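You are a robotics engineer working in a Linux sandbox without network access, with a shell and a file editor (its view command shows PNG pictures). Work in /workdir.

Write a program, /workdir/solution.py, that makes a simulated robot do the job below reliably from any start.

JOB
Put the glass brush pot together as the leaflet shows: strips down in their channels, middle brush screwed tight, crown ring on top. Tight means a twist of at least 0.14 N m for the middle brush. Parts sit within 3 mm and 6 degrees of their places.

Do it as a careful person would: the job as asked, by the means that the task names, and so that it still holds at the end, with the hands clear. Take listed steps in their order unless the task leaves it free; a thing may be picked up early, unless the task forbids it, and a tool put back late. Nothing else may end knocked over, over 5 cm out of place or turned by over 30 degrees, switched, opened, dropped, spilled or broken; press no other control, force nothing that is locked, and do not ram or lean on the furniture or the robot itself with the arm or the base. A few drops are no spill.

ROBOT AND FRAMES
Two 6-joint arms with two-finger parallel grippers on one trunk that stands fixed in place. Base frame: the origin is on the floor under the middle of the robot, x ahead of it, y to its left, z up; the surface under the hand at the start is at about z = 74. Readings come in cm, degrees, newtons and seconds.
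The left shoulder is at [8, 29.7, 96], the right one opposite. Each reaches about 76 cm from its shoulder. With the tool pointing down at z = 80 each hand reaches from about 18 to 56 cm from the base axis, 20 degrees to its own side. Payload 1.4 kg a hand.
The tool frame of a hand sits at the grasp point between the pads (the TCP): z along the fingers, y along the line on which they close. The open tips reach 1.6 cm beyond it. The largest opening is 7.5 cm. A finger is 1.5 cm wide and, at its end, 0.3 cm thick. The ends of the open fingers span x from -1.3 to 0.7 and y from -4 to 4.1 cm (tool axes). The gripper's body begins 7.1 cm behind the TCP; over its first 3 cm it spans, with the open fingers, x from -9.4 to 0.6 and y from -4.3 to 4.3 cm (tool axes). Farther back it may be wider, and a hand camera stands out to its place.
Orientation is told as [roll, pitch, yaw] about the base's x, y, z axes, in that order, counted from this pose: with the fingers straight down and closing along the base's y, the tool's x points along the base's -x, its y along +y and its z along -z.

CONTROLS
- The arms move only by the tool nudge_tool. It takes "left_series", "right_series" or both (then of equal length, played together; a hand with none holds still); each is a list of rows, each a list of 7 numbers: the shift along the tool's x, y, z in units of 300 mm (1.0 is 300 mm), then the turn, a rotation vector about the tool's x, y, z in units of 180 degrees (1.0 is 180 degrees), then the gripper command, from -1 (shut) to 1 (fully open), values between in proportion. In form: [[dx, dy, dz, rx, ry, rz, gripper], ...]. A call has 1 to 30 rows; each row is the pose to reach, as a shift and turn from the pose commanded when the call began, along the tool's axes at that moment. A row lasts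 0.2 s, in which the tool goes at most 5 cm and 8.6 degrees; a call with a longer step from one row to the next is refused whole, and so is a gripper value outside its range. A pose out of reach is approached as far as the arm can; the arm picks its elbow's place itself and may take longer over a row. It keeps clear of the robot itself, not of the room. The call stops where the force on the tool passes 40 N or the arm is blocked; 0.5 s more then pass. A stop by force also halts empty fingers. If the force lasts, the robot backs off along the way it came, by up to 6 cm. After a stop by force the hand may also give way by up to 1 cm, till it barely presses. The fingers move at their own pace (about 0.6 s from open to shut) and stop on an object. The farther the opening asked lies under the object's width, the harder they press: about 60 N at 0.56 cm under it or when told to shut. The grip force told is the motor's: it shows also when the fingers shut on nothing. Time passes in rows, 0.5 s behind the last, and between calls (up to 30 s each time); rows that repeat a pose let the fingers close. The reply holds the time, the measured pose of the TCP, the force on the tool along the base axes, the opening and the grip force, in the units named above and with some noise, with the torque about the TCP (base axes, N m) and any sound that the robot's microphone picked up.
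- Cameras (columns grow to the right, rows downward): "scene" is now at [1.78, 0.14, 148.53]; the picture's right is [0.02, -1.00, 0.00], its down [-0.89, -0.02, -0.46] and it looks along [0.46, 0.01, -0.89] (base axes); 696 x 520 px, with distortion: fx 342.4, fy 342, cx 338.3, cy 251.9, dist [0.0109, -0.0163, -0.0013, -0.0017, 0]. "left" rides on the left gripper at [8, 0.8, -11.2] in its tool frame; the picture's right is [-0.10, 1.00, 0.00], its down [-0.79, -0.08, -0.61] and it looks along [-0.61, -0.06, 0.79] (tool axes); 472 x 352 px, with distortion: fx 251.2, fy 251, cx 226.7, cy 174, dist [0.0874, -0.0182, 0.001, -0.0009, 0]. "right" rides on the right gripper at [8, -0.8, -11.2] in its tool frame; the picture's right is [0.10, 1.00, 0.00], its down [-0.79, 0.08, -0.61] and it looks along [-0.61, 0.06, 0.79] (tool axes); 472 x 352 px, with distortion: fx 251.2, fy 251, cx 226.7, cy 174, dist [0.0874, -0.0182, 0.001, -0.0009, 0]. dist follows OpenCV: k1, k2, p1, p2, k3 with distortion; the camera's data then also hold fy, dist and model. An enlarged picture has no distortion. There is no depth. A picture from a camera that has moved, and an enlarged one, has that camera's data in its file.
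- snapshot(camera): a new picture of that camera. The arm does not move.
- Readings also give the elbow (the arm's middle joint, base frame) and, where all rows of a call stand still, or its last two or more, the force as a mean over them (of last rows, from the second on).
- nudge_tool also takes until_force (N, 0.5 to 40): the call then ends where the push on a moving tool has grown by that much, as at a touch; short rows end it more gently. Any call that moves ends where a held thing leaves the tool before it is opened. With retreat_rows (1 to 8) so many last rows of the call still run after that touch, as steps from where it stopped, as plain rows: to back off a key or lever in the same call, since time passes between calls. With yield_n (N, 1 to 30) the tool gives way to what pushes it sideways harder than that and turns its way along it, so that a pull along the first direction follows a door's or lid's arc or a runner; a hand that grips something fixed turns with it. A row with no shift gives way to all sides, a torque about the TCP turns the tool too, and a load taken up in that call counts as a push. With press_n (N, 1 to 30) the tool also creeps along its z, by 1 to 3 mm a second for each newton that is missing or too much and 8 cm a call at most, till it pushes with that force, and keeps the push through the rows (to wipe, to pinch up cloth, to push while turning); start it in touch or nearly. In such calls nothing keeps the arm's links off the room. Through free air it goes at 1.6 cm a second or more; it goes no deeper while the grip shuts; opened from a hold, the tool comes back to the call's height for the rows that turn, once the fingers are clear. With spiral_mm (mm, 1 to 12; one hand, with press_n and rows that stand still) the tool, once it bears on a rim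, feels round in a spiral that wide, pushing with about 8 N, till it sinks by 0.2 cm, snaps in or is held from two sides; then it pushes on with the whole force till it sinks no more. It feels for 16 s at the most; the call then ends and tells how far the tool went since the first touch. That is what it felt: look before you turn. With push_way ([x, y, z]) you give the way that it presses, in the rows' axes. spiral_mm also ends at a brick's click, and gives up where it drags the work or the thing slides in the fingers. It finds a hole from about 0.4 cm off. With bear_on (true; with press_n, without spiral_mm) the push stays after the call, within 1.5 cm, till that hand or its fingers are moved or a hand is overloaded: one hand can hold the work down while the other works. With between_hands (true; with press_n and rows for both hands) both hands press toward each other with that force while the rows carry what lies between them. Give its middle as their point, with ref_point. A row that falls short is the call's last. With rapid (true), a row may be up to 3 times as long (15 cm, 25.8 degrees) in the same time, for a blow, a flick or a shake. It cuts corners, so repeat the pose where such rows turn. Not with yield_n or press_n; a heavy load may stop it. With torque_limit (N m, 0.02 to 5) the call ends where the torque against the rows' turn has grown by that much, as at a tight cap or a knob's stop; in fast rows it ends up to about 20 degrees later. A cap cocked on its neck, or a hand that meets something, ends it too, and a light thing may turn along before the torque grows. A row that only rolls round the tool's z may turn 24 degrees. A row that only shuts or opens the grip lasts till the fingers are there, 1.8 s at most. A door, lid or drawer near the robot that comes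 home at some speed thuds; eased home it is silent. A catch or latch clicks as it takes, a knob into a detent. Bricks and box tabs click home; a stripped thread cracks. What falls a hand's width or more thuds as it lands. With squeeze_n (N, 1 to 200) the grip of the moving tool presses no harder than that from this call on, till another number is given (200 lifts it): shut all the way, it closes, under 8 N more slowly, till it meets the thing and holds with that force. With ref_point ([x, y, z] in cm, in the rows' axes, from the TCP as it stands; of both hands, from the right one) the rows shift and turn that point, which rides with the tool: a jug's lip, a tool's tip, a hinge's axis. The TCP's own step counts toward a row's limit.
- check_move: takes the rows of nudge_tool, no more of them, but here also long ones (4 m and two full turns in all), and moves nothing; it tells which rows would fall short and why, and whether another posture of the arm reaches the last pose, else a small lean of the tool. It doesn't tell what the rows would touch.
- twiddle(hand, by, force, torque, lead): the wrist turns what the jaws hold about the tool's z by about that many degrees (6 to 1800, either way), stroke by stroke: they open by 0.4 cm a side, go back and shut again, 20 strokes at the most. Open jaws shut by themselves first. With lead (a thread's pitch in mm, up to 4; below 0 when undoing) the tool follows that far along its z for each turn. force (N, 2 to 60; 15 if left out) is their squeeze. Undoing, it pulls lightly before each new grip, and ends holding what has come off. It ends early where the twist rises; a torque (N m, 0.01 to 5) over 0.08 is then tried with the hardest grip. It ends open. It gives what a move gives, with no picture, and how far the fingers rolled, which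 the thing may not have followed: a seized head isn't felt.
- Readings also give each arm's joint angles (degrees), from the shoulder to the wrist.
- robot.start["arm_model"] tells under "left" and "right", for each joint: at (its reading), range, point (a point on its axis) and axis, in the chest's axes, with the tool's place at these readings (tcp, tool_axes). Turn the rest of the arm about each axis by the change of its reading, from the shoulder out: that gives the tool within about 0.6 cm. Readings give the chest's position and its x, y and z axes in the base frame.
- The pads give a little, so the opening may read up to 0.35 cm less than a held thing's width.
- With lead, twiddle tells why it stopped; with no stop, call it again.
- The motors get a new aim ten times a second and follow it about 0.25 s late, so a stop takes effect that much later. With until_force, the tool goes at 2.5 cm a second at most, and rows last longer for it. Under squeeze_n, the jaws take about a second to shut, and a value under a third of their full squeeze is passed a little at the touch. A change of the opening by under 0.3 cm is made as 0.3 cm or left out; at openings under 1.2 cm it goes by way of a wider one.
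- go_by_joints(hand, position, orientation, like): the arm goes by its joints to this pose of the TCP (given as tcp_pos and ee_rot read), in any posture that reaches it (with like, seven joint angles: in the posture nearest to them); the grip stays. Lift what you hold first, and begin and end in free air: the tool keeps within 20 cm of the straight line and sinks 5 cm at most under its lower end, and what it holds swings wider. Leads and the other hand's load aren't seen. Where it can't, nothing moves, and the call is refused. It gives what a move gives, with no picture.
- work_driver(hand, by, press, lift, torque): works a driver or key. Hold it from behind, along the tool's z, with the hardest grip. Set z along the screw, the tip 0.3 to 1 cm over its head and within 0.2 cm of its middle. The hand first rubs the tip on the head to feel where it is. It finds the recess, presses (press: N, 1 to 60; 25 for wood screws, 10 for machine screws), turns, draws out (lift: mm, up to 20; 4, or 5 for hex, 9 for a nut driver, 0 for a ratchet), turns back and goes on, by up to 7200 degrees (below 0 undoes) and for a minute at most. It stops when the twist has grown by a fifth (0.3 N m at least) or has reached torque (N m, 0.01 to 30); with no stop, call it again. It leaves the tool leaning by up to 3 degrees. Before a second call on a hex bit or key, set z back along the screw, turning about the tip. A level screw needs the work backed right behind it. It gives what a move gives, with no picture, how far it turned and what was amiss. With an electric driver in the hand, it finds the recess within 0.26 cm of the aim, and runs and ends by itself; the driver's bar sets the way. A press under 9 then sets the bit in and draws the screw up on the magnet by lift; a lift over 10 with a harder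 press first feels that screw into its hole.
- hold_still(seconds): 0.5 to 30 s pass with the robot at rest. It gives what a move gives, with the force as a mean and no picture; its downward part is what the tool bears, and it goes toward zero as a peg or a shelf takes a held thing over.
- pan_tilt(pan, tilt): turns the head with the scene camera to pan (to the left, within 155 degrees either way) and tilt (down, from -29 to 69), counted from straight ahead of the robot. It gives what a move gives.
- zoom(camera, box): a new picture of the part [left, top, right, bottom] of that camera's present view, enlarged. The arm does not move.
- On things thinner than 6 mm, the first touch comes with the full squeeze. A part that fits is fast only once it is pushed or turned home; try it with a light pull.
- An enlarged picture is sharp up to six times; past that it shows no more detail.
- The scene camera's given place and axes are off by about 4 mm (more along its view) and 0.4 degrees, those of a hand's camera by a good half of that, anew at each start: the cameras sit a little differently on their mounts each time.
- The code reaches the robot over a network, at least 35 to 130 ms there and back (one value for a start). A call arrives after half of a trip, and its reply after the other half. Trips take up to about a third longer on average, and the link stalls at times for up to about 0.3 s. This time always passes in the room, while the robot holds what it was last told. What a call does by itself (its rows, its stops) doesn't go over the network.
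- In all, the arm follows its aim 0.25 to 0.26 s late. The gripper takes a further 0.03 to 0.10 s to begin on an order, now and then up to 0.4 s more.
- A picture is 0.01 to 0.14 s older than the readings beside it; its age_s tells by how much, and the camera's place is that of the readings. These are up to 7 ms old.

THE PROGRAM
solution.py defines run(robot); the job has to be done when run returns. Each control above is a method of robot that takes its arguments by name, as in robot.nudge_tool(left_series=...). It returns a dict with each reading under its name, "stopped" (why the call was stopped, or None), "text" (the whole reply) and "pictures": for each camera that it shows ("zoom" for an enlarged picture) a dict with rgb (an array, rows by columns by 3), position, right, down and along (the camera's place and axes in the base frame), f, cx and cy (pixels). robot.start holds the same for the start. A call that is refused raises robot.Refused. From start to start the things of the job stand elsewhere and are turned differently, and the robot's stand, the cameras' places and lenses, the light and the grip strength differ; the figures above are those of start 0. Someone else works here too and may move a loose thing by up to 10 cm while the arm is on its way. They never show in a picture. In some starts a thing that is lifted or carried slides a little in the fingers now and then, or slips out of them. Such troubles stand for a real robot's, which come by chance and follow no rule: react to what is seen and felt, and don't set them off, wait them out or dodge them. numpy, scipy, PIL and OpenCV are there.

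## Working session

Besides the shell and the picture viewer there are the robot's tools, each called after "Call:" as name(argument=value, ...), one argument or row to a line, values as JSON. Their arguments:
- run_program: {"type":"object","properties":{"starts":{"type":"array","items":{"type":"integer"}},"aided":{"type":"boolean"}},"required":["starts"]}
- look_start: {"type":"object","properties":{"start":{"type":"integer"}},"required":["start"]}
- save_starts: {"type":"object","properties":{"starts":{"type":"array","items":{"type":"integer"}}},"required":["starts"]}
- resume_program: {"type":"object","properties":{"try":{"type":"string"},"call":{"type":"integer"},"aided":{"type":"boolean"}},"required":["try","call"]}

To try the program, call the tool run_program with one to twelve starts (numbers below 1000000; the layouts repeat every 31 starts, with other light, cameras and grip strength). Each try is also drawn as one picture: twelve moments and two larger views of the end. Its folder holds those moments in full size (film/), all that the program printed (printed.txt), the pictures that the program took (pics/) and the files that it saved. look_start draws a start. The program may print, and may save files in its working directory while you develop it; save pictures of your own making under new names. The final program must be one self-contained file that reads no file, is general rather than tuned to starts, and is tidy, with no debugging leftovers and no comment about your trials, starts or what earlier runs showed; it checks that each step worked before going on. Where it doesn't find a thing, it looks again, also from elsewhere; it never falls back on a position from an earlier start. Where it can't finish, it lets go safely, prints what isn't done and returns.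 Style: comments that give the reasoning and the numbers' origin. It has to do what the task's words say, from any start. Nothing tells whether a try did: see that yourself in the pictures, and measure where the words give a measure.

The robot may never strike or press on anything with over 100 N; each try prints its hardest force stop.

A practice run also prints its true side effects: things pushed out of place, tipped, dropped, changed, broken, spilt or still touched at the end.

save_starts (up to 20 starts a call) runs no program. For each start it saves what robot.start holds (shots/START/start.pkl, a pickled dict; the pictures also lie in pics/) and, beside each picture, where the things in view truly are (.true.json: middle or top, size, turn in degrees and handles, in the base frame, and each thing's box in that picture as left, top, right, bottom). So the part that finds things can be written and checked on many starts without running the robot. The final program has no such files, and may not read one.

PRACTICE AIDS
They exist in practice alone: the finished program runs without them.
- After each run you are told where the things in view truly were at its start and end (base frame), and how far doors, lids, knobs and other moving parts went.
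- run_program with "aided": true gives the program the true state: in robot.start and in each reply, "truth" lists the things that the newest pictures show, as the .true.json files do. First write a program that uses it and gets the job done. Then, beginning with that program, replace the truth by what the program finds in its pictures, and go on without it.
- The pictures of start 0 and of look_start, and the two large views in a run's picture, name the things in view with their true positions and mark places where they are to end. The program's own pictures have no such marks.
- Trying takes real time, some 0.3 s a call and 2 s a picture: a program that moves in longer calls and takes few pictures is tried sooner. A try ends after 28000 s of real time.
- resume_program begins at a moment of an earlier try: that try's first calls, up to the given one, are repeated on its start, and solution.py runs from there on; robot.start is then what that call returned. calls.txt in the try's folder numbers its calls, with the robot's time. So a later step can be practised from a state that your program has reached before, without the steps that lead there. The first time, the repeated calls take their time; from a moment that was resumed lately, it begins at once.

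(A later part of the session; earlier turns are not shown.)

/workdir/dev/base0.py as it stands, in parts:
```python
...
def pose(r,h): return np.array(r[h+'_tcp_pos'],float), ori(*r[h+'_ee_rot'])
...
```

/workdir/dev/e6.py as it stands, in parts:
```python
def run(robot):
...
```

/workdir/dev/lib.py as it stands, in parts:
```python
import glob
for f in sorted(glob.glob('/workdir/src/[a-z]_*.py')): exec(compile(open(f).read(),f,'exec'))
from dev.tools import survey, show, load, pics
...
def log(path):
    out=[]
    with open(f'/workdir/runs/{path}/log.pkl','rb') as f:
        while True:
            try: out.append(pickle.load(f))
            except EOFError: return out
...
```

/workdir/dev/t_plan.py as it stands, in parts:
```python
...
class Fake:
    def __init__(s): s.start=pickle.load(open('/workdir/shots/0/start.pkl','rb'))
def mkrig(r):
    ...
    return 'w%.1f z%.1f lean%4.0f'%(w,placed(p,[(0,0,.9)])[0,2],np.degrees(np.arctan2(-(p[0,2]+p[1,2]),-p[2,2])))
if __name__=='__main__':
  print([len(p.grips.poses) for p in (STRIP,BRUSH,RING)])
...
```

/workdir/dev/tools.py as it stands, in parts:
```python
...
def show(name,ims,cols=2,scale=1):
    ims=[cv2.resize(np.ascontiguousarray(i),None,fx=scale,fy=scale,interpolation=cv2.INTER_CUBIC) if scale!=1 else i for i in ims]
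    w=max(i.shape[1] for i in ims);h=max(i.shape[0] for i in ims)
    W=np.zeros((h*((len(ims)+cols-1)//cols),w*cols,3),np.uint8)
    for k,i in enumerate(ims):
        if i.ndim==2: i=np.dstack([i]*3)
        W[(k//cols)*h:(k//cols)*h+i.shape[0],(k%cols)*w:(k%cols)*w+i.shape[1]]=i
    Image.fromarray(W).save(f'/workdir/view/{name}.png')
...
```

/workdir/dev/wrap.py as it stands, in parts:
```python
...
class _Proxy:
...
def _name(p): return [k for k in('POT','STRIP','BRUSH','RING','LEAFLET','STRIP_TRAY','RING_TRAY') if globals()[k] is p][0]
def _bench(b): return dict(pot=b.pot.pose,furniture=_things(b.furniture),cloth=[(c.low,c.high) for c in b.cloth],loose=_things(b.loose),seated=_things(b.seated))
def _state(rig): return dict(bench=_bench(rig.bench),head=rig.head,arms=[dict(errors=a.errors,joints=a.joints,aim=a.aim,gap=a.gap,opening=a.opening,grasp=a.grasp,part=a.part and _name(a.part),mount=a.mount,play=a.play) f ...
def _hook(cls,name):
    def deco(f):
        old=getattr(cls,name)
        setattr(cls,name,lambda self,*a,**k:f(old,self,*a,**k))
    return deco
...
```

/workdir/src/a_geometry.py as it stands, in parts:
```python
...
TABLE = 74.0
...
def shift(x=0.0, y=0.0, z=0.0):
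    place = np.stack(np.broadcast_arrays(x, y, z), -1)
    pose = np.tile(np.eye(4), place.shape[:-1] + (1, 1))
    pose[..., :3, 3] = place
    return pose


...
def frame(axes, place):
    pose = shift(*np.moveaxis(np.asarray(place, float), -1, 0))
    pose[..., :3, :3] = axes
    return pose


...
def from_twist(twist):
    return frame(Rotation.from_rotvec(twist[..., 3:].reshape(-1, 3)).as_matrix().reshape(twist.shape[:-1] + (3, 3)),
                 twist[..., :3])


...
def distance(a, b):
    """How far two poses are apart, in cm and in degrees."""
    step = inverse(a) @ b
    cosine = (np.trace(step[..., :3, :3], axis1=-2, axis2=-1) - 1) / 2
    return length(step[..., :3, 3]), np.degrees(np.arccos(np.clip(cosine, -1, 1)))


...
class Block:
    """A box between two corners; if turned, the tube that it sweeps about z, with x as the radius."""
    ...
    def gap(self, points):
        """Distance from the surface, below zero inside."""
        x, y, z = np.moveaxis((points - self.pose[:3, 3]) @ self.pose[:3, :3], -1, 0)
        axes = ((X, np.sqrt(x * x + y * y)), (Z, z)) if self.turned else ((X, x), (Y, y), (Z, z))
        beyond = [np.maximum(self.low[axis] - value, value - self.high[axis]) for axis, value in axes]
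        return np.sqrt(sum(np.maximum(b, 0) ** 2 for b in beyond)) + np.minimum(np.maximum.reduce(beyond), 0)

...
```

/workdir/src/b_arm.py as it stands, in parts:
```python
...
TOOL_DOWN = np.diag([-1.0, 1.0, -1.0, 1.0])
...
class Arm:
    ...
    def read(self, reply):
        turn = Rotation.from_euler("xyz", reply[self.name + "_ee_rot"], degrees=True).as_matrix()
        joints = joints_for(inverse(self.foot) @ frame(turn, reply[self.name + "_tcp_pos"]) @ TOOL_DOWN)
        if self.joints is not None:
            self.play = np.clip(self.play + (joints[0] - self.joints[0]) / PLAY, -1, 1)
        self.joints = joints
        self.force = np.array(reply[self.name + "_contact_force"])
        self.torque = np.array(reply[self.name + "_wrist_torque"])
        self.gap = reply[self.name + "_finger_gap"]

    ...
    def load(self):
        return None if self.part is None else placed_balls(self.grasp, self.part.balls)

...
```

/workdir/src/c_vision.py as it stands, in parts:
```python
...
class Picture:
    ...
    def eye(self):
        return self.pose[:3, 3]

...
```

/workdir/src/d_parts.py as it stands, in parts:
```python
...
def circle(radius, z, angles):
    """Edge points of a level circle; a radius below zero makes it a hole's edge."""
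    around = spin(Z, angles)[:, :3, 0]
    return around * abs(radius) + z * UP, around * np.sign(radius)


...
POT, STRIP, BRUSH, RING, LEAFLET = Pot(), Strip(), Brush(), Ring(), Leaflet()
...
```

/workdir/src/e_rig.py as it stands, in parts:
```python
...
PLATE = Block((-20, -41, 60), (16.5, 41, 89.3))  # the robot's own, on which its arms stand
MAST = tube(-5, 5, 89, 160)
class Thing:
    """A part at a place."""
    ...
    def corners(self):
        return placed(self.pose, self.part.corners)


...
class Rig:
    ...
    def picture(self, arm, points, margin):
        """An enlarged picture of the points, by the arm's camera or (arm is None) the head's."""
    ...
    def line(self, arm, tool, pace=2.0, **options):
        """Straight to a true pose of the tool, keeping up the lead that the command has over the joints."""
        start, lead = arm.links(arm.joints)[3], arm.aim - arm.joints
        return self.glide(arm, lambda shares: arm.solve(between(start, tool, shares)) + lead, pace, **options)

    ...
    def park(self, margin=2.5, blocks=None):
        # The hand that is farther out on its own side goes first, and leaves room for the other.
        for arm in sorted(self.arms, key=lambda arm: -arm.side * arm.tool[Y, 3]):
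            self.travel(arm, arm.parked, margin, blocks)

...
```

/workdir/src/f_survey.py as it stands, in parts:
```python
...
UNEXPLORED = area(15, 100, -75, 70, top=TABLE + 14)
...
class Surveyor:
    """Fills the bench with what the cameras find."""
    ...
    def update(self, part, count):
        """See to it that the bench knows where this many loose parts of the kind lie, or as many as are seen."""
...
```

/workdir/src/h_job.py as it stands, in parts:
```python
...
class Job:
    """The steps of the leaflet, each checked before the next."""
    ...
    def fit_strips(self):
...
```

```bash
cd /workdir; cat > dev/fake.py <<'E'
"""Offline stand-in: ideal kinematics, vision stubbed. usage: fake.py run..."""
import os,sys,glob,pickle
os.makedirs('/tmp/fake',exist_ok=True)
for f in sorted(glob.glob('/workdir/src/[a-z]_*.py'))+['/workdir/dev/wrap.py']: exec(compile(open(f).read(),f,'exec'))
os.chdir('/tmp/fake')
def say(*a): 
    if VERBOSE or str(a[0]).startswith(('SETB','Trace','RES')): print(f'[{_STATE["calls"]} t{_STATE["t"]:.0f} c{_time.process_time()-_C0:.0f}]',*a)
def keep(*a,**k): pass
VERBOSE='-v' in sys.argv
class Fake:
    class Refused(Exception): pass
    def __init__(s):
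        s.start=pickle.load(open('/workdir/shots/0/start.pkl','rb'));s.t=0;s.width={'left':0,'right':0}
        s.pose={n:frame(Rotation.from_euler('xyz',s.start[n+'_ee_rot'],degrees=True).as_matrix(),s.start[n+'_tcp_pos'])@TOOL_DOWN for n in('left','right')};s.gap={'left':7.5,'right':7.5}
    def reply(s):
        r=dict(t=s.t,stopped=None,text='',pictures={})
        for n,p in s.pose.items():
            r.update({n+'_tcp_pos':p[:3,3],n+'_ee_rot':Rotation.from_matrix((p@TOOL_DOWN)[:3,:3]).as_euler('xyz',degrees=True),n+'_contact_force':[0,0,0],n+'_wrist_torque':[0,0,0],n+'_finger_gap':s.gap[n]})
        return r
    def nudge_tool(s,**k):
        for n in('left','right'):
            rows=k.get(n+'_series')
            if rows:
                rows=np.array(rows);assert len(rows)<=30 and np.isfinite(rows).all()
                P=s.pose[n]@from_twist(np.c_[rows[:,:3]*30,rows[:,3:6]*np.pi]);Q=np.concatenate([s.pose[n][None],P])
                cm,dg=distance(Q[:-1],Q[1:]);m=3 if k.get('rapid') else 1
                assert cm.max()<=5*m and dg.max()<=8.6*m,(cm,dg)
                s.pose[n]=P[-1];s.gap[n]=max(3.75*(rows[-1,6]+1),s.width[n]);s.t+=.2*len(rows)+.6
        return s.reply()
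    def hold_still(s,**k): return s.reply()
    def zoom(s,camera,box):
        return dict(text='',pictures={'zoom':dict(rgb=np.zeros((20,20,3),np.uint8),f=100,cx=10,cy=10)})
class _F:
    def __init__(s,p): s.pose=p;s.seen=[p,p];s.share=1;s.likeness=30;s.count=100;s.counts=[50,50];s.covariance=np.eye(6)*1e-4;s.merit=40
Surveyor.recognise=lambda self,part,pictures,expected,*a,**k:_F(expected)
Surveyor.sight_pot=lambda self,arm,picture:picture.pose
Surveyor.update=lambda self,part,count:self.rig.park()
@_hook(Job,'take')
def _(old,self,hold,thing): self.rig.robot._r.width[hold.arm.name]=hold.width;return old(self,hold,thing)
def logs(path):
    out=[]
    with open(f'/workdir/runs/{path}/log.pkl','rb') as f:
        while True:
            try: out.append(pickle.load(f))
            except EOFError: return out
def mkjob(r):
    L=logs(r);e=[e for e in L if e['kind'] in('end','choose')][0];d=e['bench'];job=Job(_Proxy(Fake()));b=job.bench;th=lambda l:[Thing(globals()[n],p) for n,p in l]
    b.pot=Thing(POT,d['pot']);b.furniture=th(d['furniture']);b.cloth=[Block(*c) for c in d['cloth']];b.loose=th(d['loose']);job.rig.head=e['head']
    if r[:3]<='012':
        for t in [b.pot]+b.loose: t.pose=shift(z=.25)@t.pose
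    for t in b.loose: t.pose=shift(z=max(0,TABLE-t.corners[:,2].min()))@t.pose
    job.rig.park(blocks=[PLATE,MAST,UNEXPLORED]);return job
if __name__=='__main__':
  for r in [a for a in sys.argv[1:] if a[0]!='-']:
    job=mkjob(r)
    try: job.fit_strips()
    except Exception: say(traceback.format_exc())
    say('RESULT',r,len(job.bench.seated))
E
./py dev/fake.py -v 012_start14 | cut -c1-180 | head -70
```

```text
[2 t5 c2] TAKE left STRIP [55.4  27.95 75.99] w2.4 z8.9 lean120 open 4.800000000000001 q [ -1.  50.  -9. -64. -20. -42.]
[5 t8 c3]   reach left 1 calls, off [ 0.01  0.11 -0.  ] 0.1300630295451813 F [0 0 0]
[6 t10 c3]   reach left 1 calls, off [ 0.01  0.12 -0.  ] 0.13006302953957688 F [0 0 0]
[7 t11 c3]   gap 2.4
[10 t16 c3] TAKE right STRIP [46.78 12.17 84.81] w1.3 z12.2 lean45 open 3.7 q [ 28.  55. -27. -70.  46. -30.]
[15 t22 c4]   reach right 1 calls, off [ 0.08 -0.1  -0.  ] 0.12992021411581714 F [0 0 0]
[16 t24 c4]   reach right 1 calls, off [ 0.09 -0.1  -0.  ] 0.12992021412142774 F [0 0 0]
[17 t24 c4]   gap 1.3
[20 t29 c4] LINE UP right [44.5  -5.   75.65] q [ 27.  12.   5. -58.  21.  23.]
[25 t36 c6] miss [-0.09  0.04  1.6 ] [0.   0.   0.13]
[27 t39 c6]   reach right 2 calls, off [-0.  0. -0.] 6.279735874360432e-05 F [0 0 0]
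[29 t39 c6] miss [-0.  0. -0.] [ 0. -0.  0.]
[32 t41 c6] entered [-0.   0.   9.8] [0. 0. 0.] [0 0 0]
[33 t44 c6] lowered [-0.   0.   0.7] 0.7 [0 0 0]
[39 t52 c7] TAKE left STRIP [62.37 20.01 76.7 ] w2.4 z2.9 lean135 open 4.800000000000001 q [ -12.   43.   17. -109.    9.   39.]
[42 t56 c7]   reach left 1 calls, off [-0.02 -0.11  0.  ] 0.12997134446814027 F [0 0 0]
[43 t57 c7]   reach left 1 calls, off [-0.02 -0.12 -0.  ] 0.12997134446814027 F [0 0 0]
[44 t58 c7]   gap 2.4
[46 t64 c8] TAKE right STRIP [53.02  5.36 89.69] w2.4 z12.2 lean60 open 4.8 q [ 27.  35. -11. -57.   4. -97.]
[50 t68 c8]   reach right 1 calls, off [ 0.07 -0.1   0.  ] 0.1299840503906412 F [0 0 0]
[51 t70 c8]   reach right 1 calls, off [ 0.07 -0.11  0.  ] 0.1299840503906412 F [0 0 0]
[52 t71 c8]   gap 2.4
[55 t76 c8] LINE UP right [ 44.19 -11.75  75.65] q [ 25.  -7.  36. -89.   2.   1.]
[60 t84 c9] miss [0.  0.1 1.6] [ 0.   -0.    0.13]
[62 t87 c9]   reach right 2 calls, off [-0.  0. -0.] 0.0004521648424844651 F [0 0 0]
[64 t87 c9] miss [ 0.  0. -0.] [ 0. -0.  0.]
[67 t89 c9] entered [0.  0.  9.8] [ 0. -0.  0.] [0 0 0]
[68 t92 c9] lowered [0.  0.  0.7] 0.7 [0 0 0]
[74 t100 c10] TAKE left STRIP [52.78 22.07 76.08] w2.4 z12.2 lean90 open 4.800000000000001 q [-21.  67. -44. -24.   1. -61.]
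[77 t104 c10]   reach left 1 calls, off [0.01 0.05 0.  ] 0.05817929558955901 F [0 0 0]
[78 t105 c10]   reach left 1 calls, off [0.   0.01 0.  ] 0.007069720304440717 F [0 0 0]
[79 t106 c10]   gap 2.4
[80 t108 c10] LINE UP left [50.49 -1.9  75.65] q [ -18.   39.    6. -135.  -75.   -0.]
[85 t117 c13] miss [-0.1   0.07  1.6 ] [0.   0.   0.13]
[87 t119 c13]   reach left 2 calls, off [ 0.  0. -0.] 0.0002663226429274592 F [0 0 0]
[89 t119 c13] miss [-0.  0. -0.] [0. 0. 0.]
[92 t121 c13] entered [-0.   0.   9.8] [0. 0. 0.] [0 0 0]
[93 t124 c13] lowered [-0.   0.   2.5] 2.5 [0 0 0]
[99 t133 c13] TAKE left STRIP [40.38 28.41 75.58] w3.1 z8.9 lean90 open 5.5 q [-14.  35.  21. -60.   3. -54.]
[102 t137 c13]   reach left 1 calls, off [-0.01 -0.08  0.  ] 0.12999577580969765 F [0 0 0]
[103 t138 c14]   reach left 1 calls, off [-0.01 -0.08  0.  ] 0.12999577580969765 F [0 0 0]
[104 t139 c14]   gap 3.1
[105 t141 c14] LINE UP left [56.18 -5.53 75.65] q [ -26.   39.   14. -143.  -36.   -0.]
[110 t149 c14] miss [0.12 0.06 1.6 ] [-0.    0.   -0.13]
[112 t152 c14]   reach left 2 calls, off [-0. -0.  0.] 9.7382606259184e-05 F [0 0 0]
[114 t152 c14] miss [0. 0. 0.] [ 0. -0. -0.]
[117 t154 c14] entered [0.  0.  9.8] [ 0. -0. -0.] [0 0 0]
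[118 t156 c14] lowered [-0.  0.  6.] 6.0 [0 0 0]
[124 t165 c15] TAKE left STRIP [48.   20.19 75.51] w3.1 z3.1 lean90 open 5.5 q [-23.  55. -16. -34.  -1. -77.]
[127 t169 c15]   reach left 1 calls, off [ 0.03  0.09 -0.  ] 0.12998745717191856 F [0 0 0]
[128 t171 c15]   reach left 1 calls, off [0.03 0.09 0.  ] 0.12998745717752627 F [0 0 0]
[129 t171 c15]   gap 3.1
[133 t181 c16] TAKE right STRIP [33.45 21.44 95.19] w1.3 z12.2 lean75 open 3.7 q [  44.   41.   10. -157.   58.  -16.]
[138 t188 c16]   reach right 1 calls, off [ 0.11 -0.07  0.  ] 0.13005113778157415 F [0 0 0]
[139 t189 c16]   reach right 1 calls, off [ 0.11 -0.07  0.  ] 0.13006090162389614 F [0 0 0]
[140 t190 c16]   gap 1.3
[143 t195 c16] LINE UP right [ 55.87 -12.27  75.65] q [   6.   21.   16. -103.   49.   18.]
[149 t204 c17] miss [ 0.09 -0.07  1.6 ] [-0.   -0.    0.13]
[151 t207 c17]   reach right 2 calls, off [-0.  0.  0.] 0.000429430321383029 F [0 0 0]
[153 t207 c17] miss [ 0. -0.  0.] [-0.  0.  0.]
[156 t209 c17] entered [ 0.  -0.   9.8] [-0.  0.  0.] [0 0 0]
[157 t212 c17] lowered [ 0.  -0.   0.7] 0.7 [0 0 0]
[165 t222 c18] TAKE left STRIP [45.03 21.27 76.32] w3.1 z5.9 lean90 open 5.5 q [  0.  38.  20. -71. -22.  41.]
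[168 t226 c18]   reach left 1 calls, off [ 0.02  0.09 -0.  ] 0.13001093838584293 F [0 0 0]
[169 t227 c18]   reach left 1 calls, off [0.02 0.09 0.  ] 0.13001093838584293 F [0 0 0]
[170 t228 c18]   gap 3.1
[172 t235 c18] TAKE right STRIP [38.06  0.62 86.88] w2.4 z12.3 lean60 open 4.8 q [ 62.  15.  34. -82. -41.  99.]
[177 t240 c18]   reach right 1 calls, off [-0.06  0.07  0.  ] 0.12994464674038092 F [0 0 0]
[178 t242 c18]   reach right 1 calls, off [-0.06  0.07  0.  ] 0.12986507274217252 F [0 0 0]
[179 t243 c18]   gap 2.4
```

Call:
run_program(
  starts=[14,3,0,13],
  aided=true,
)

```text
start 14: the program ran to its end; ended at 297 s after 209 calls; force stops 0; side effects: none; picture: runs/013_start14/film.png
truly, at the start (base frame, cm): brush pot middle [50.4, -8.3, 82.1], turned -122.0 degrees; brush strip middle [40.5, 28.7, 75.5], turned 20.0 degrees; brush strip middle [45.2, 21.8, 77.3], turned 162.0 degrees; brush strip middle [63.2, 20.6, 76.3], turned -68.0 degrees; brush strip middle [48.0, 20.6, 75.5], turned 167.0 degrees; brush strip middle [52.9, 22.4, 76.1], turned 9.0 degrees; brush strip middle [55.4, 28.3, 76.1], turned 44.0 degrees; crown ring middle [54.2, -42.0, 75.9], turned -101.0 degrees; middle brush middle [42.3, -32.1, 82.1], turned -101.0 degrees; ring tray middle [50.6, -39.8, 76.7], turned -101.0 degrees; strip tray middle [52.8, 27.9, 76.2], turned -72.0 degrees
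truly, at the end (base frame, cm): brush pot middle [50.4, -8.3, 82.1], turned -122.0 degrees; brush strip middle [40.5, 28.7, 75.5], turned 19.0 degrees; brush strip middle [50.2, -13.9, 82.3], turned 178.0 degrees; brush strip middle [50.7, -2.7, 82.3], turned -3.0 degrees; brush strip middle [48.0, 20.6, 75.5], turned 167.0 degrees; brush strip middle [53.0, 22.3, 76.1], turned 9.0 degrees; brush strip middle [45.6, -5.2, 82.3], turned 59.0 degrees; crown ring middle [54.2, -42.0, 75.9], turned -101.0 degrees; middle brush middle [42.3, -32.1, 82.1], turned -101.0 degrees; ring tray middle [50.6, -39.8, 76.7], turned -101.0 degrees

start 3: the program ran to its end; ended at 293 s after 187 calls; force stops 0; side effects: pot strip is still touched; picture: runs/013_start3/film.png
truly, at the start (base frame, cm): brush pot middle [47.1, 0.8, 82.1], turned 101.0 degrees; brush strip middle [31.5, 50.7, 75.1], turned -179.0 degrees; brush strip middle [60.8, 24.5, 76.2], turned 64.0 degrees; brush strip middle [49.3, 27.7, 75.9], turned -72.0 degrees; brush strip middle [48.0, 15.0, 75.7], turned -4.0 degrees; brush strip middle [36.3, 32.6, 75.5], turned 20.0 degrees; brush strip middle [46.1, 32.9, 75.5], turned -46.0 degrees; crown ring middle [50.8, -26.9, 75.9], turned -88.0 degrees; middle brush middle [26.4, -26.7, 76.5], turned 170.0 degrees; ring tray middle [46.7, -25.5, 76.7], turned -88.0 degrees; strip tray middle [45.6, 31.9, 76.2], turned -82.0 degrees
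truly, at the end (base frame, cm): brush pot middle [47.1, 0.8, 82.1], turned 101.0 degrees; brush strip middle [49.0, 6.0, 82.3], turned -19.0 degrees; brush strip middle [60.8, 24.5, 76.2], turned 64.0 degrees; brush strip middle [49.3, 27.7, 75.9], turned -72.0 degrees; brush strip middle [43.4, 5.0, 82.3], turned 41.0 degrees; brush strip middle [20.9, 48.5, 104.2], turned 45.0 degrees; brush strip middle [46.1, 32.9, 75.5], turned -46.0 degrees; crown ring middle [50.8, -26.9, 75.9], turned -88.0 degrees; middle brush middle [26.4, -26.7, 76.5], turned 170.0 degrees; strip tray middle [45.6, 31.9, 76.2], turned -82.0 degrees

start 0: the program ran to its end; ended at 251 s after 170 calls; force stops 0; side effects: pot strip is still touched; picture: runs/013_start0/film.png
truly, at the start (base frame, cm): brush pot middle [41.4, 1.9, 82.1], turned 83.0 degrees; brush strip middle [34.2, 29.6, 75.5], turned -11.0 degrees; brush strip middle [51.4, 45.3, 75.1], turned -67.0 degrees; brush strip middle [24.8, 14.1, 75.7], turned -112.0 degrees; brush strip middle [29.8, 33.4, 75.9], turned -172.0 degrees; brush strip middle [60.5, 27.2, 75.6], turned 179.0 degrees; brush strip middle [37.0, 45.0, 75.1], turned 109.0 degrees; crown ring middle [49.0, -35.4, 75.9], turned -70.0 degrees; middle brush middle [25.4, -21.5, 76.5], turned -11.0 degrees; strip tray middle [42.6, 26.8, 76.2], turned -84.0 degrees
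truly, at the end (base frame, cm): brush pot middle [41.4, 1.9, 82.1], turned 83.0 degrees; brush strip middle [38.0, -2.6, 82.3], turned 143.0 degrees; brush strip middle [27.1, 53.3, 102.8], turned 64.0 degrees; brush strip middle [24.8, 14.1, 75.7], turned -112.0 degrees; brush strip middle [35.9, 2.6, 82.3], turned 83.0 degrees; brush strip middle [60.5, 27.2, 75.6], turned 179.0 degrees; brush strip middle [37.0, 45.0, 75.1], turned 109.0 degrees; crown ring middle [49.0, -35.4, 75.9], turned -70.0 degrees; middle brush middle [25.4, -21.5, 76.5], turned -11.0 degrees; ring tray middle [47.9, -36.7, 76.7], turned -92.0 degrees; strip tray middle [42.6, 26.8, 76.2], turned -84.0 degrees

start 13: the program ran to its end; ended at 329 s after 237 calls; force stops 0; side effects: pot strip is still touched; picture: runs/013_start13/film.png
truly, at the start (base frame, cm): brush pot middle [45.6, -14.4, 82.1], turned 6.0 degrees; brush strip middle [57.1, 15.7, 75.1], turned 13.0 degrees; brush strip middle [22.3, 11.3, 76.4], turned -128.0 degrees; brush strip middle [54.4, 11.9, 75.5], turned -173.0 degrees; brush strip middle [43.9, 3.3, 75.9], turned -82.0 degrees; brush strip middle [22.4, 23.1, 75.1], turned 174.0 degrees; brush strip middle [38.7, 19.4, 75.5], turned -26.0 degrees; crown ring middle [42.9, -55.7, 75.9], turned -79.0 degrees; middle brush middle [38.9, -33.9, 76.5], turned 99.0 degrees; strip tray middle [38.5, 14.0, 76.2], turned -90.0 degrees; brush pot leaflet middle [67.3, -18.6, 87.3], turned -91.0 degrees
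truly, at the end (base frame, cm): brush pot middle [45.6, -14.4, 82.1], turned 6.0 degrees; brush strip middle [57.1, 15.7, 75.1], turned 13.0 degrees; brush strip middle [40.5, -12.2, 82.3], turned 66.0 degrees; brush strip middle [54.4, 11.9, 75.5], turned -173.0 degrees; brush strip middle [21.0, 45.9, 99.8], turned 47.0 degrees; brush strip middle [50.1, -11.1, 82.3], turned -54.0 degrees; brush strip middle [38.7, 19.4, 75.5], turned -26.0 degrees; crown ring middle [42.9, -55.7, 75.9], turned -79.0 degrees; middle brush middle [38.9, -33.9, 76.5], turned 99.0 degrees; ring tray middle [37.6, -53.4, 76.7], turned -89.0 degrees
```

```bash
cd /workdir; grep -v "located\|] cal" runs/013_start14/trace.txt | cut -c1-190
```

```text
[67 t93 r211 c34] TAKE left STRIP [62.98 20.35 76.35] w2.4 z12.3 lean45 open 3.80 q [ -13.   43.   20. -110.   10.   38.]
[70 t101 r222 c34]   recog STRIP [-0.34 -0.12 -0.01] [0.2 0.6 1.3] share 0.71 [94.] like 6.61 sd [0.03 0.02 0.08]
[72 t104 r226 c34]   reach left 2 calls, off [0.15 0.01 0.13] 0.27 F [-1.  -0.3  1.3]
[74 t107 r230 c34]   reach left 2 calls, off [ 0.01 -0.08  0.06] 0.24 F [-1.6  0.4  0.8]
[75 t108 r232 c34]   gap 2.28
[76 t109 r236 c34] LINE UP left [50.48 -1.89 75.65] q [-20.  46. -35. -28. -42. 112.]
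[81 t118 r260 c36]   recog STRIP [ 0.12 -0.   -0.16] [ 0.1  0.4 -0.6] share 0.88 [105.  70.] like 5.24 sd [0.01 0.05 0.04]
[81 t118 r260 c36] miss [-0.13 -0.05  1.61] [ 0.13  0.43 -0.46]
[87 t126 r277 c36]   reach left 6 calls, off [ 0.04 -0.03  0.13] 0.15 F [-1.1  0.6 -0.4]
[89 t126 r281 c38]   recog STRIP [ 0.01 -0.    0.  ] [-0.1  0.   0.1] share 0.88 [108.  63.] like 4.70 sd [0.01 0.05 0.03]
[89 t126 r281 c38] miss [0.03 0.03 0.13] [-0.08  0.04 -0.04]
[92 t130 r294 c39]   recog STRIP [-0.   -0.05 -0.12] [-0.8 -0.   0. ] share 0.76 [92. 59.] like 5.06 sd [0.01 0.35 0.05]
[92 t130 r294 c39] entered [ 0.03 -0.07  9.69] [-0.93  0.11 -0.14] [11.3 -1.7  0.3]
[93 t135 r305 c39] lowered [-0.05  0.    1.07] 0.70 [ 0.2 -0.3  1.3]
[101 t146 r329 c40] TAKE left STRIP [55.64 27.76 75.81] w2.4 z8.9 lean120 open 4.80 q [ -1.  51.  -9. -65. -20. -44.]
[103 t148 r335 c41]   recog STRIP [-0.58 -0.13 -0.36] [-0.1  1.3 -0.7] share 0.96 [114.] like 29.51 sd [0.06 0.01 0.05]
[105 t151 r340 c41]   reach left 2 calls, off [ 0.2  -0.05 -0.07] 0.34 F [0.6 0.4 0.9]
[107 t154 r344 c41]   reach left 2 calls, off [ 0.05  0.09 -0.06] 0.31 F [1.3 0.3 0.2]
[108 t156 r348 c41]   gap 2.28
[110 t161 r363 c42] TAKE right STRIP [34.26 30.14 84.3 ] w1.3 z12.2 lean45 open 3.70 q [  50.   59.  -19. -103.   30.  -62.]
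[113 t165 r377 c43]   recog STRIP [ 0.07  0.03 -0.06] [-0.6 -0.3 -0.2] share 0.82 [64. 84.] like 13.32 sd [0.02 0.16 0.06]
[114 t167 r382 c43]   reach right 1 calls, off [ 0.11 -0.06  0.16] 0.21 F [-2.2 -3.9  0.5]
[117 t170 r391 c43]   reach right 3 calls, off [-0.03  0.07 -0.13] 0.28 F [2.3 1.1 0.1]
[118 t172 r395 c43]   gap 1.20
[121 t177 r411 c43] LINE UP right [44.49 -5.   75.65] q [ 28.  15.   1. -55.  19.  23.]
[126 t187 r442 c45] SETBACK the left camera doesn't make out the pot
[126 t187 r442 c46] LINE UP right [44.49 -5.   75.65] q [ 28.  15.   1. -55.  19.  23.]
[130 t192 r460 c48]   recog STRIP [ 0.01 -0.25  0.15] [ 0.1 -0.3 -0.4] share 0.91 [ 88. 105.] like 15.88 sd [0.02 0.01 0.03]
[130 t192 r460 c48] miss [-0.39 -0.28  1.24] [-0.39  0.1  -0.36]
[136 t200 r480 c48]   reach right 6 calls, off [ 0.03 -0.03 -0.01] 0.09 F [-1.1 -1.6 -0.2]
[138 t200 r484 c49] SETBACK the left camera doesn't make out the pot
[138 t200 r484 c49] LINE UP right [44.49 -5.   75.65] q [ 28.  16.   1. -55.  19.  23.]
[143 t207 r510 c51]   recog STRIP [ 0.08 -0.02 -0.06] [ 0.  -0.2 -0.2] share 0.91 [104. 101.] like 13.94 sd [0.02 0.02 0.03]
[143 t207 r510 c51] miss [-0.06 -0.33  1.03] [-0.53  0.11 -0.18]
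[149 t215 r532 c51]   reach right 6 calls, off [ 0.08 -0.07 -0.1 ] 0.41 F [ 0.6 -0.2 -0.1]
[151 t215 r536 c52]   recog STRIP [-0.04  0.01  0.02] [-0.   0.1  0.1] share 0.88 [ 96. 101.] like 13.72 sd [0.02 0.02 0.03]
[151 t215 r536 c52] miss [ 0.11 -0.06 -0.08] [-0.25 -0.1  -0.15]
[157 t223 r555 c53]   reach right 6 calls, off [-0.01 -0.02  0.05] 0.12 F [-1.  -0.7 -1.2]
[159 t223 r558 c54]   recog STRIP [-0.02  0.01  0.05] [0.  0.  0.1] share 0.88 [ 98. 100.] like 12.36 sd [0.02 0.02 0.03]
[159 t223 r558 c54] miss [-0.02 -0.    0.09] [ 0.08 -0.03  0.02]
[162 t226 r569 c55]   recog STRIP [ 0.08  0.04 -0.06] [ 0.  -0.   3.9] share 0.79 [92. 89.] like 10.75 sd [0.02 0.02 0.03]
[162 t226 r569 c55] entered [ 0.11  0.1  10.3 ] [ 0.38 -0.23  4.  ] [0.5 0.  0.1]
[163 t231 r576 c55] lowered [0.12 0.14 1.78] 0.70 [-0.8 -1.4  5. ]
[171 t243 r603 c57] TAKE left STRIP [44.86 21.48 77.  ] w3.1 z8.9 lean90 open 5.50 q [ -2.  30.  31. -89.  -9.  40.]
[173 t245 r609 c57]   recog STRIP [-0.11 -0.01  0.21] [-1.  -0.4  1.5] share 0.48 [35.] like 4.98 sd [0.08 0.38 0.2 ]
[174 t247 r613 c57]   reach left 1 calls, off [-0.15  0.1   0.02] 0.43 F [-2.7  0.   0.2]
[177 t250 r619 c57]   reach left 3 calls, off [ 0.01  0.   -0.1 ] 0.34 F [ 0.6  0.1 -0.4]
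[178 t252 r622 c57]   gap 2.91
[179 t254 r627 c57] LINE UP left [ 49.88 -15.38  75.65] q [ -58.   48.   -4. -134.   56.   -1.]
[184 t265 r662 c61]   recog STRIP [ 0.1   0.16 -0.05] [ 0.3 -0.5 -1. ] share 0.83 [89. 27.] like 2.87 sd [0.03 0.02 0.03]
[184 t265 r662 c61] miss [0.24 0.13 1.74] [ 0.67 -0.32 -1.15]
[190 t273 r679 c61]   reach left 6 calls, off [-0.02 -0.06  0.03] 0.21 F [ 1.1 -2.1 -0.6]
[192 t273 r684 c62]   recog STRIP [-0.11  0.07  0.04] [-0.2  0.3 -0.5] share 0.80 [101.  25.] like 2.62 sd [0.03 0.02 0.02]
[192 t273 r684 c62] miss [-0.16  0.1   0.07] [-0.12  0.24 -0.69]
[196 t278 r696 c62]   reach left 4 calls, off [0.05 0.   0.  ] 0.22 F [-0.5  1.4  0.2]
[198 t278 r699 c62]   recog STRIP [-0.01 -0.02  0.05] [-0.1  0.1  0.2] share 0.84 [106.  26.] like 3.34 sd [0.03 0.02 0.02]
[198 t278 r699 c62] miss [-0.03 -0.09  0.06] [-0.24  0.24  0.22]
[201 t281 r711 c64]   recog STRIP [-0.18 -0.04 -0.04] [-0.   0.8  0.3] share 0.66 [79. 26.] like 2.20 sd [0.11 0.02 0.02]
[201 t281 r711 c64] entered [-0.14 -0.07  9.84] [-0.04  0.64  0.46] [-0.1  0.3 -0.2]
[202 t285 r719 c64] lowered [-0.19  0.11  6.18] 6.00 [ 3.7 -5.  -1.7]
[209 t297 r736 c65] done
```

```bash
cd /workdir; for s in 3 0 13; do echo == $s; grep -v "located\|] cal\|reach\|recog" runs/013_start$s/trace.txt | cut -c1-170; done
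```

```text
== 3
[68 t94 r212 c34] TAKE left STRIP [31.93 51.22 75.16] w1.3 z12.2 lean75 open 3.70 q [ 53.  57. -13. -27.  -4.  38.]
[76 t109 r231 c34]   gap 1.19
[77 t111 r235 c34] LINE UP left [49.65  7.34 75.65] q [ -32.    6.   37. -116.   13.    4.]
[82 t121 r264 c36] miss [-0.23 -0.53  1.42] [-0.83 -0.16  0.48]
[90 t129 r287 c37] miss [ 0.11 -0.05 -0.09] [-0.39 -0.03 -0.28]
[98 t136 r307 c38] miss [-0.07  0.03  0.06] [ 0.49  0.2  -0.07]
[106 t143 r328 c39] miss [ 0.05 -0.04 -0.04] [-0.07  0.03 -0.01]
[109 t146 r339 c40] entered [-0.06  0.16  9.79] [0.08 0.42 0.24] [0.6 0.5 0.4]
[110 t150 r349 c40] lowered [-0.05  0.21  1.01] 0.70 [ 0.3 -1.5  0.9]
[119 t163 r378 c42] TAKE left STRIP [48.55 15.07 75.77] w2.4 z9.1 lean105 open 4.80 q [-12.  48.  -2. -49. -14.  98.]
[128 t174 r401 c42]   gap 2.28
[130 t179 r413 c43] TAKE right STRIP [37.07 16.46 83.93] w1.3 z12.2 lean45 open 3.70 q [ 52.  26.  19. -97.  -5. -60.]
[137 t188 r441 c44]   gap 1.19
[140 t194 r456 c44] LINE UP right [43.02  6.05 75.65] q [ 44.  20.  -4. -62.   0.  -3.]
[145 t203 r490 c48] miss [-0.02 -0.3   1.47] [-0.38 -0.16 -0.63]
[153 t212 r516 c49] miss [-0.06  0.06 -0.13] [ 0.21 -0.03  0.24]
[156 t215 r527 c50] entered [-0.01  0.07 10.08] [0.09 0.01 0.01] [ 0.3 -0.3  1.1]
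[157 t219 r538 c50] lowered [-0.05  0.01  0.75] 0.70 [0.1 0.2 1. ]
[164 t228 r557 c51] TAKE left STRIP [36.63 32.99 75.49] w3.1 z8.9 lean90 open 5.50 q [ -8.  29.  33. -65.   4. -59.]
[169 t236 r569 c51]   gap 2.92
[170 t237 r572 c51] LINE UP left [54.08  2.26 75.65] q [ -15.   39.   16. -144.  -63.    1.]
[176 t248 r605 c54] miss [-0.05 -0.47  1.88] [-1.41  0.02  1.4 ]
[184 t256 r628 c55] SETBACK the right camera doesn't make out the pot
[184 t256 r644 c71] SETBACK no free way for the left arm
[184 t256 r654 c81] SETBACK no free way for the left arm
[187 t293 r727 c81] done
== 0
[67 t94 r210 c36] TAKE left STRIP [29.71 33.58 75.8 ] w1.3 z12.2 lean60 open 3.70 q [ 50.  33.  44. -70. -34.  34.]
[74 t106 r224 c37]   gap 1.21
[75 t108 r228 c37] LINE UP left [34.91  2.71 75.65] q [-26.   7.  16. -53. -55. -62.]
[81 t120 r259 c39] miss [0.02 0.22 1.82] [-1.6  -0.11  0.44]
[88 t127 r279 c41] miss [-0.01  0.03 -0.1 ] [ 0.18 -0.12 -0.37]
[91 t130 r289 c42] entered [ 0.04 -0.06 10.05] [-0.11 -0.35  0.3 ] [0.9 0.4 0.5]
[92 t134 r299 c42] lowered [ 0.06 -0.01  0.83] 0.70 [0.4 0.3 0.6]
[100 t146 r323 c44] TAKE left STRIP [34.26 29.76 75.17] w1.3 z12.2 lean75 open 3.70 q [-31.  29.  39. -59.  12. -79.]
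[105 t153 r337 c44]   gap 1.21
[106 t155 r342 c44] LINE UP left [37.51 -3.52 75.65] q [ -53.   -2.   45. -118.   15.   -2.]
[112 t169 r385 c49] miss [-0.16  0.06  1.49] [-0.01 -0.08 -0.02]
[117 t174 r401 c50] miss [-0.01  0.05 -0.02] [ 0.13  0.02 -0.01]
[120 t177 r413 c52] entered [-0.03 -0.07 10.04] [0.02 0.05 0.26] [0.3 0.4 0.9]
[121 t181 r423 c52] lowered [ 0.   -0.01  1.61] 1.50 [ 0.  -0.3  1.6]
[131 t195 r454 c54] TAKE left STRIP [51.53 45.38 75.19] w1.3 z12.3 lean45 open 3.70 q [  17.   31.   45. -121.    6.   -8.]
[137 t203 r471 c54]   gap 1.21
[138 t205 r476 c54] LINE UP left [44.2  -4.39 75.65] q [ -60.   45.  -36.  -18.   44. -107.]
[144 t218 r519 c58] miss [0.1  0.24 1.17] [ 1.58  0.17 -0.29]
[152 t225 r543 c59] SETBACK the right camera doesn't make out the pot
[152 t225 r543 c59] LINE UP left [44.2  -4.39 75.65] q [ -60.   46.  -37.  -17.   45. -106.]
[156 t230 r558 c61] SETBACK the right camera doesn't make out the pot
[156 t230 r558 c61] LINE UP left [44.2  -4.39 75.65] q [ -60.   46.  -37.  -17.   45. -106.]
[159 t234 r568 c64] miss [0.   0.14 1.55] [ 0.48  0.17 -0.98]
[167 t241 r589 c64] SETBACK the right camera doesn't make out the pot
[170 t252 r612 c64] done
== 13
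[69 t103 r222 c38] TAKE left STRIP [22.38 23.24 75.15] w1.3 z12.2 lean75 open 3.70 q [ 26.  17.  64. -71. -13.  65.]
[76 t112 r238 c39]   gap 1.21
[77 t113 r240 c39] LINE UP left [ 51.25 -10.24  75.65] q [ -38.   26.   10. -114.  -17.   -0.]
[82 t126 r274 c42] miss [ 1.74 -0.27  2.1 ] [-0.11  0.93 -1.06]
[90 t133 r296 c43] miss [ 0.09 -0.03 -0.22] [-0.09  0.04  0.32]
[98 t140 r316 c43] miss [-0.11  0.08  0.09] [0.19 0.06 0.27]
[104 t145 r330 c44] miss [-0.05  0.03  0.03] [0.18 0.17 0.07]
[107 t148 r342 c45] entered [-0.01  0.07 10.65] [0.43 0.01 0.18] [ 0.5 -0.2  2.2]
[108 t150 r347 c45] SETBACK the strip missed its slot
[108 t150 r347 c45] LINE UP left [ 51.25 -10.24  75.65] q [ -37.   27.    9. -113.  -19.   -1.]
[113 t158 r373 c47] miss [ 1.3  -0.02  1.67] [-0.22  0.64 -2.34]
[121 t165 r396 c48] miss [-0.05 -0.03 -0.28] [ 0.07 -0.21  0.44]
[129 t172 r416 c48] miss [0.17 0.14 0.1 ] [ 0.25 -0.15 -0.56]
[137 t179 r438 c49] miss [-0.04 -0.07  0.01] [-0.08  0.13  0.42]
[140 t182 r448 c50] entered [-0.05  0.25 10.92] [0.81 0.01 0.23] [-0.6  0.6  1.8]
[141 t184 r453 c50] SETBACK the strip missed its slot
[141 t184 r453 c50] LINE UP left [ 51.25 -10.24  75.65] q [ -37.   27.    9. -113.  -19.   -1.]
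[146 t191 r477 c52] miss [ 1.41 -0.02  1.45] [-0.13  0.73 -1.78]
[154 t199 r501 c53] miss [-0.03  0.08  0.09] [ 0.22 -0.01 -0.09]
[157 t202 r513 c54] entered [-0.02  0.04  9.92] [ 0.14  0.13 -0.54] [ 2.8 -0.6  0.9]
[158 t206 r527 c54] lowered [-0.07 -0.07  0.67] 0.70 [ 2.3 -1.4  0.1]
[165 t215 r549 c55] TAKE left STRIP [22.36 11.38 76.37] w2.4 z6.1 lean120 open 4.80 q [-49.  39.  17. -37.  -1.  16.]
[173 t226 r565 c56]   gap 2.30
[176 t234 r582 c56] TAKE right STRIP [50.15 25.77 88.25] w2.4 z12.2 lean45 open 4.80 q [  38.   59.  -21.  -96.   28. -106.]
[184 t244 r609 c57]   gap 2.30
[187 t249 r621 c57] LINE UP right [ 39.63 -11.51  75.65] q [ 42.   7.   8. -38. -40. -57.]
[192 t261 r656 c62] miss [-0.08 -0.18  1.37] [-0.46  1.16 -1.1 ]
[200 t268 r677 c63] miss [ 0.01  0.   -0.13] [-0.01  0.06 -0.09]
[203 t272 r689 c65] entered [-0.03 -0.03  9.95] [ 0.12  0.1  -0.16] [1.1 0.5 0.5]
[204 t276 r697 c65] lowered [0.03 0.01 0.65] 0.70 [1.6 2.2 0.3]
[211 t285 r713 c66] TAKE left STRIP [44.15  3.38 75.89] w1.3 z12.3 lean60 open 2.10 q [ -54.   34.   44. -113.   15. -113.]
[217 t294 r725 c66]   gap 1.21
[218 t296 r728 c66] LINE UP left [45.07 -7.52 75.65] q [-57.  33. -19. -54.  48.  49.]
[223 t306 r750 c69] miss [ 0.31 -1.27  1.48] [ 0.16  0.77 -2.17]
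[231 t314 r771 c71] miss [-0.05 -0.02  0.04] [-0.13 -0.07  0.36]
[234 t318 r781 c72] entered [-0.4   1.05 10.25] [ 3.66  1.23 -0.23] [ 0.6 -0.3  0. ]
[235 t321 r786 c72] SETBACK the strip missed its slot
[237 t329 r800 c73] done
```

```bash
cd /workdir; cat > dev/t_fric.py <<'E'
from dev.lib import *
import matplotlib; matplotlib.use('Agg'); import matplotlib.pyplot as plt
runs=sys.argv[1:]
fig,ax=plt.subplots(len(runs),6,figsize=(21,3.6*len(runs)),squeeze=False)
for i,r in enumerate(runs):
    S=[e for e in log(r) if e['kind']=='send' and not e['stopped']]
    for a,c in(('left','b'),('right','r')):
        s=[e for e in S if e['arm']==a]
        dq=np.array([e['q']-e['q0'] for e in s]);lead=np.array([e['path'][-1]-e['q'] for e in s])
        for j in range(6):
            ax[i,j].plot(np.sign(dq[:,j])*np.log10(1+abs(dq[:,j])/.03),lead[:,j],c+'.',ms=4);ax[i,j].grid(True);ax[i,j].set_title(f'{r} j{j}')
plt.tight_layout();plt.savefig('view/fric.png',dpi=80)
E
./py dev/t_fric.py 013_start14 013_start3 013_start0 013_start13
```

```text
Traceback (most recent call last):
  File "/workdir/dev/t_fric.py", line 2, in <module>
    import matplotlib; matplotlib.use('Agg'); import matplotlib.pyplot as plt
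    ^^^^^^^^^^^^^^^^^
ModuleNotFoundError: No module named 'matplotlib'
```

View /workdir/view/fric.png

```text
The path /workdir/view/fric.png does not exist. Please provide a valid path.
```

```bash
cd /workdir; cat > dev/plot.py <<'E'
import numpy as np,cv2
def scatter(sets,title='',size=(320,240),xr=None,yr=None):
    im=np.full((size[1],size[0],3),255,np.uint8);A=np.vstack([np.c_[x,y] for x,y,c in sets]);
    xr=xr or (A[:,0].min(),A[:,0].max()+1e-9);yr=yr or (A[:,1].min(),A[:,1].max()+1e-9)
    f=lambda x,y:(int(30+(x-xr[0])/(xr[1]-xr[0])*(size[0]-40)),int(size[1]-15-(y-yr[0])/(yr[1]-yr[0])*(size[1]-35)))
    def ticks(r):
        s=10**np.floor(np.log10((r[1]-r[0])/3));s*=[k for k in(1,2,5,10) if (r[1]-r[0])/(s*k)<8][0];return np.arange(np.ceil(r[0]/s),r[1]/s)*s
    for t in ticks(xr): cv2.line(im,f(t,yr[0]),f(t,yr[1]),(210,)*3 if abs(t)>1e-9 else (120,)*3);cv2.putText(im,f'{t:.3g}',(f(t,0)[0]-8,size[1]-3),0,.33,(0,0,0))
    for t in ticks(yr): cv2.line(im,f(xr[0],t),f(xr[1],t),(210,)*3 if abs(t)>1e-9 else (120,)*3);cv2.putText(im,f'{t:.3g}',(0,f(0,t)[1]+3),0,.33,(0,0,0))
    for x,y,c in sets:
        for a,b in zip(x,y): cv2.circle(im,f(a,b),2,c,-1)
    cv2.putText(im,title,(30,13),0,.45,(0,0,0));return im
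E
cat > dev/t_fric.py <<'E'
from dev.lib import *
from dev.plot import *
ims=[]
for i,r in enumerate(sys.argv[1:]):
    S=[e for e in log(r) if e['kind']=='send' and not e['stopped']]
    for j in range(6):
        sets=[]
        for a,c in(('left',(0,0,255)),('right',(255,0,0))):
            s=[e for e in S if e['arm']==a]
            dq=np.array([e['q']-e['q0'] for e in s]);lead=np.array([e['path'][-1]-e['q'] for e in s])
            sets.append((np.sign(dq[:,j])*np.log10(1+abs(dq[:,j])/.03),lead[:,j],c))
        ims.append(scatter(sets,f'{r} j{j}'))
show('fric',ims,6)
E
./py dev/t_fric.py 013_start14 013_start3 013_start0 013_start13
```

```text
(no output)
```

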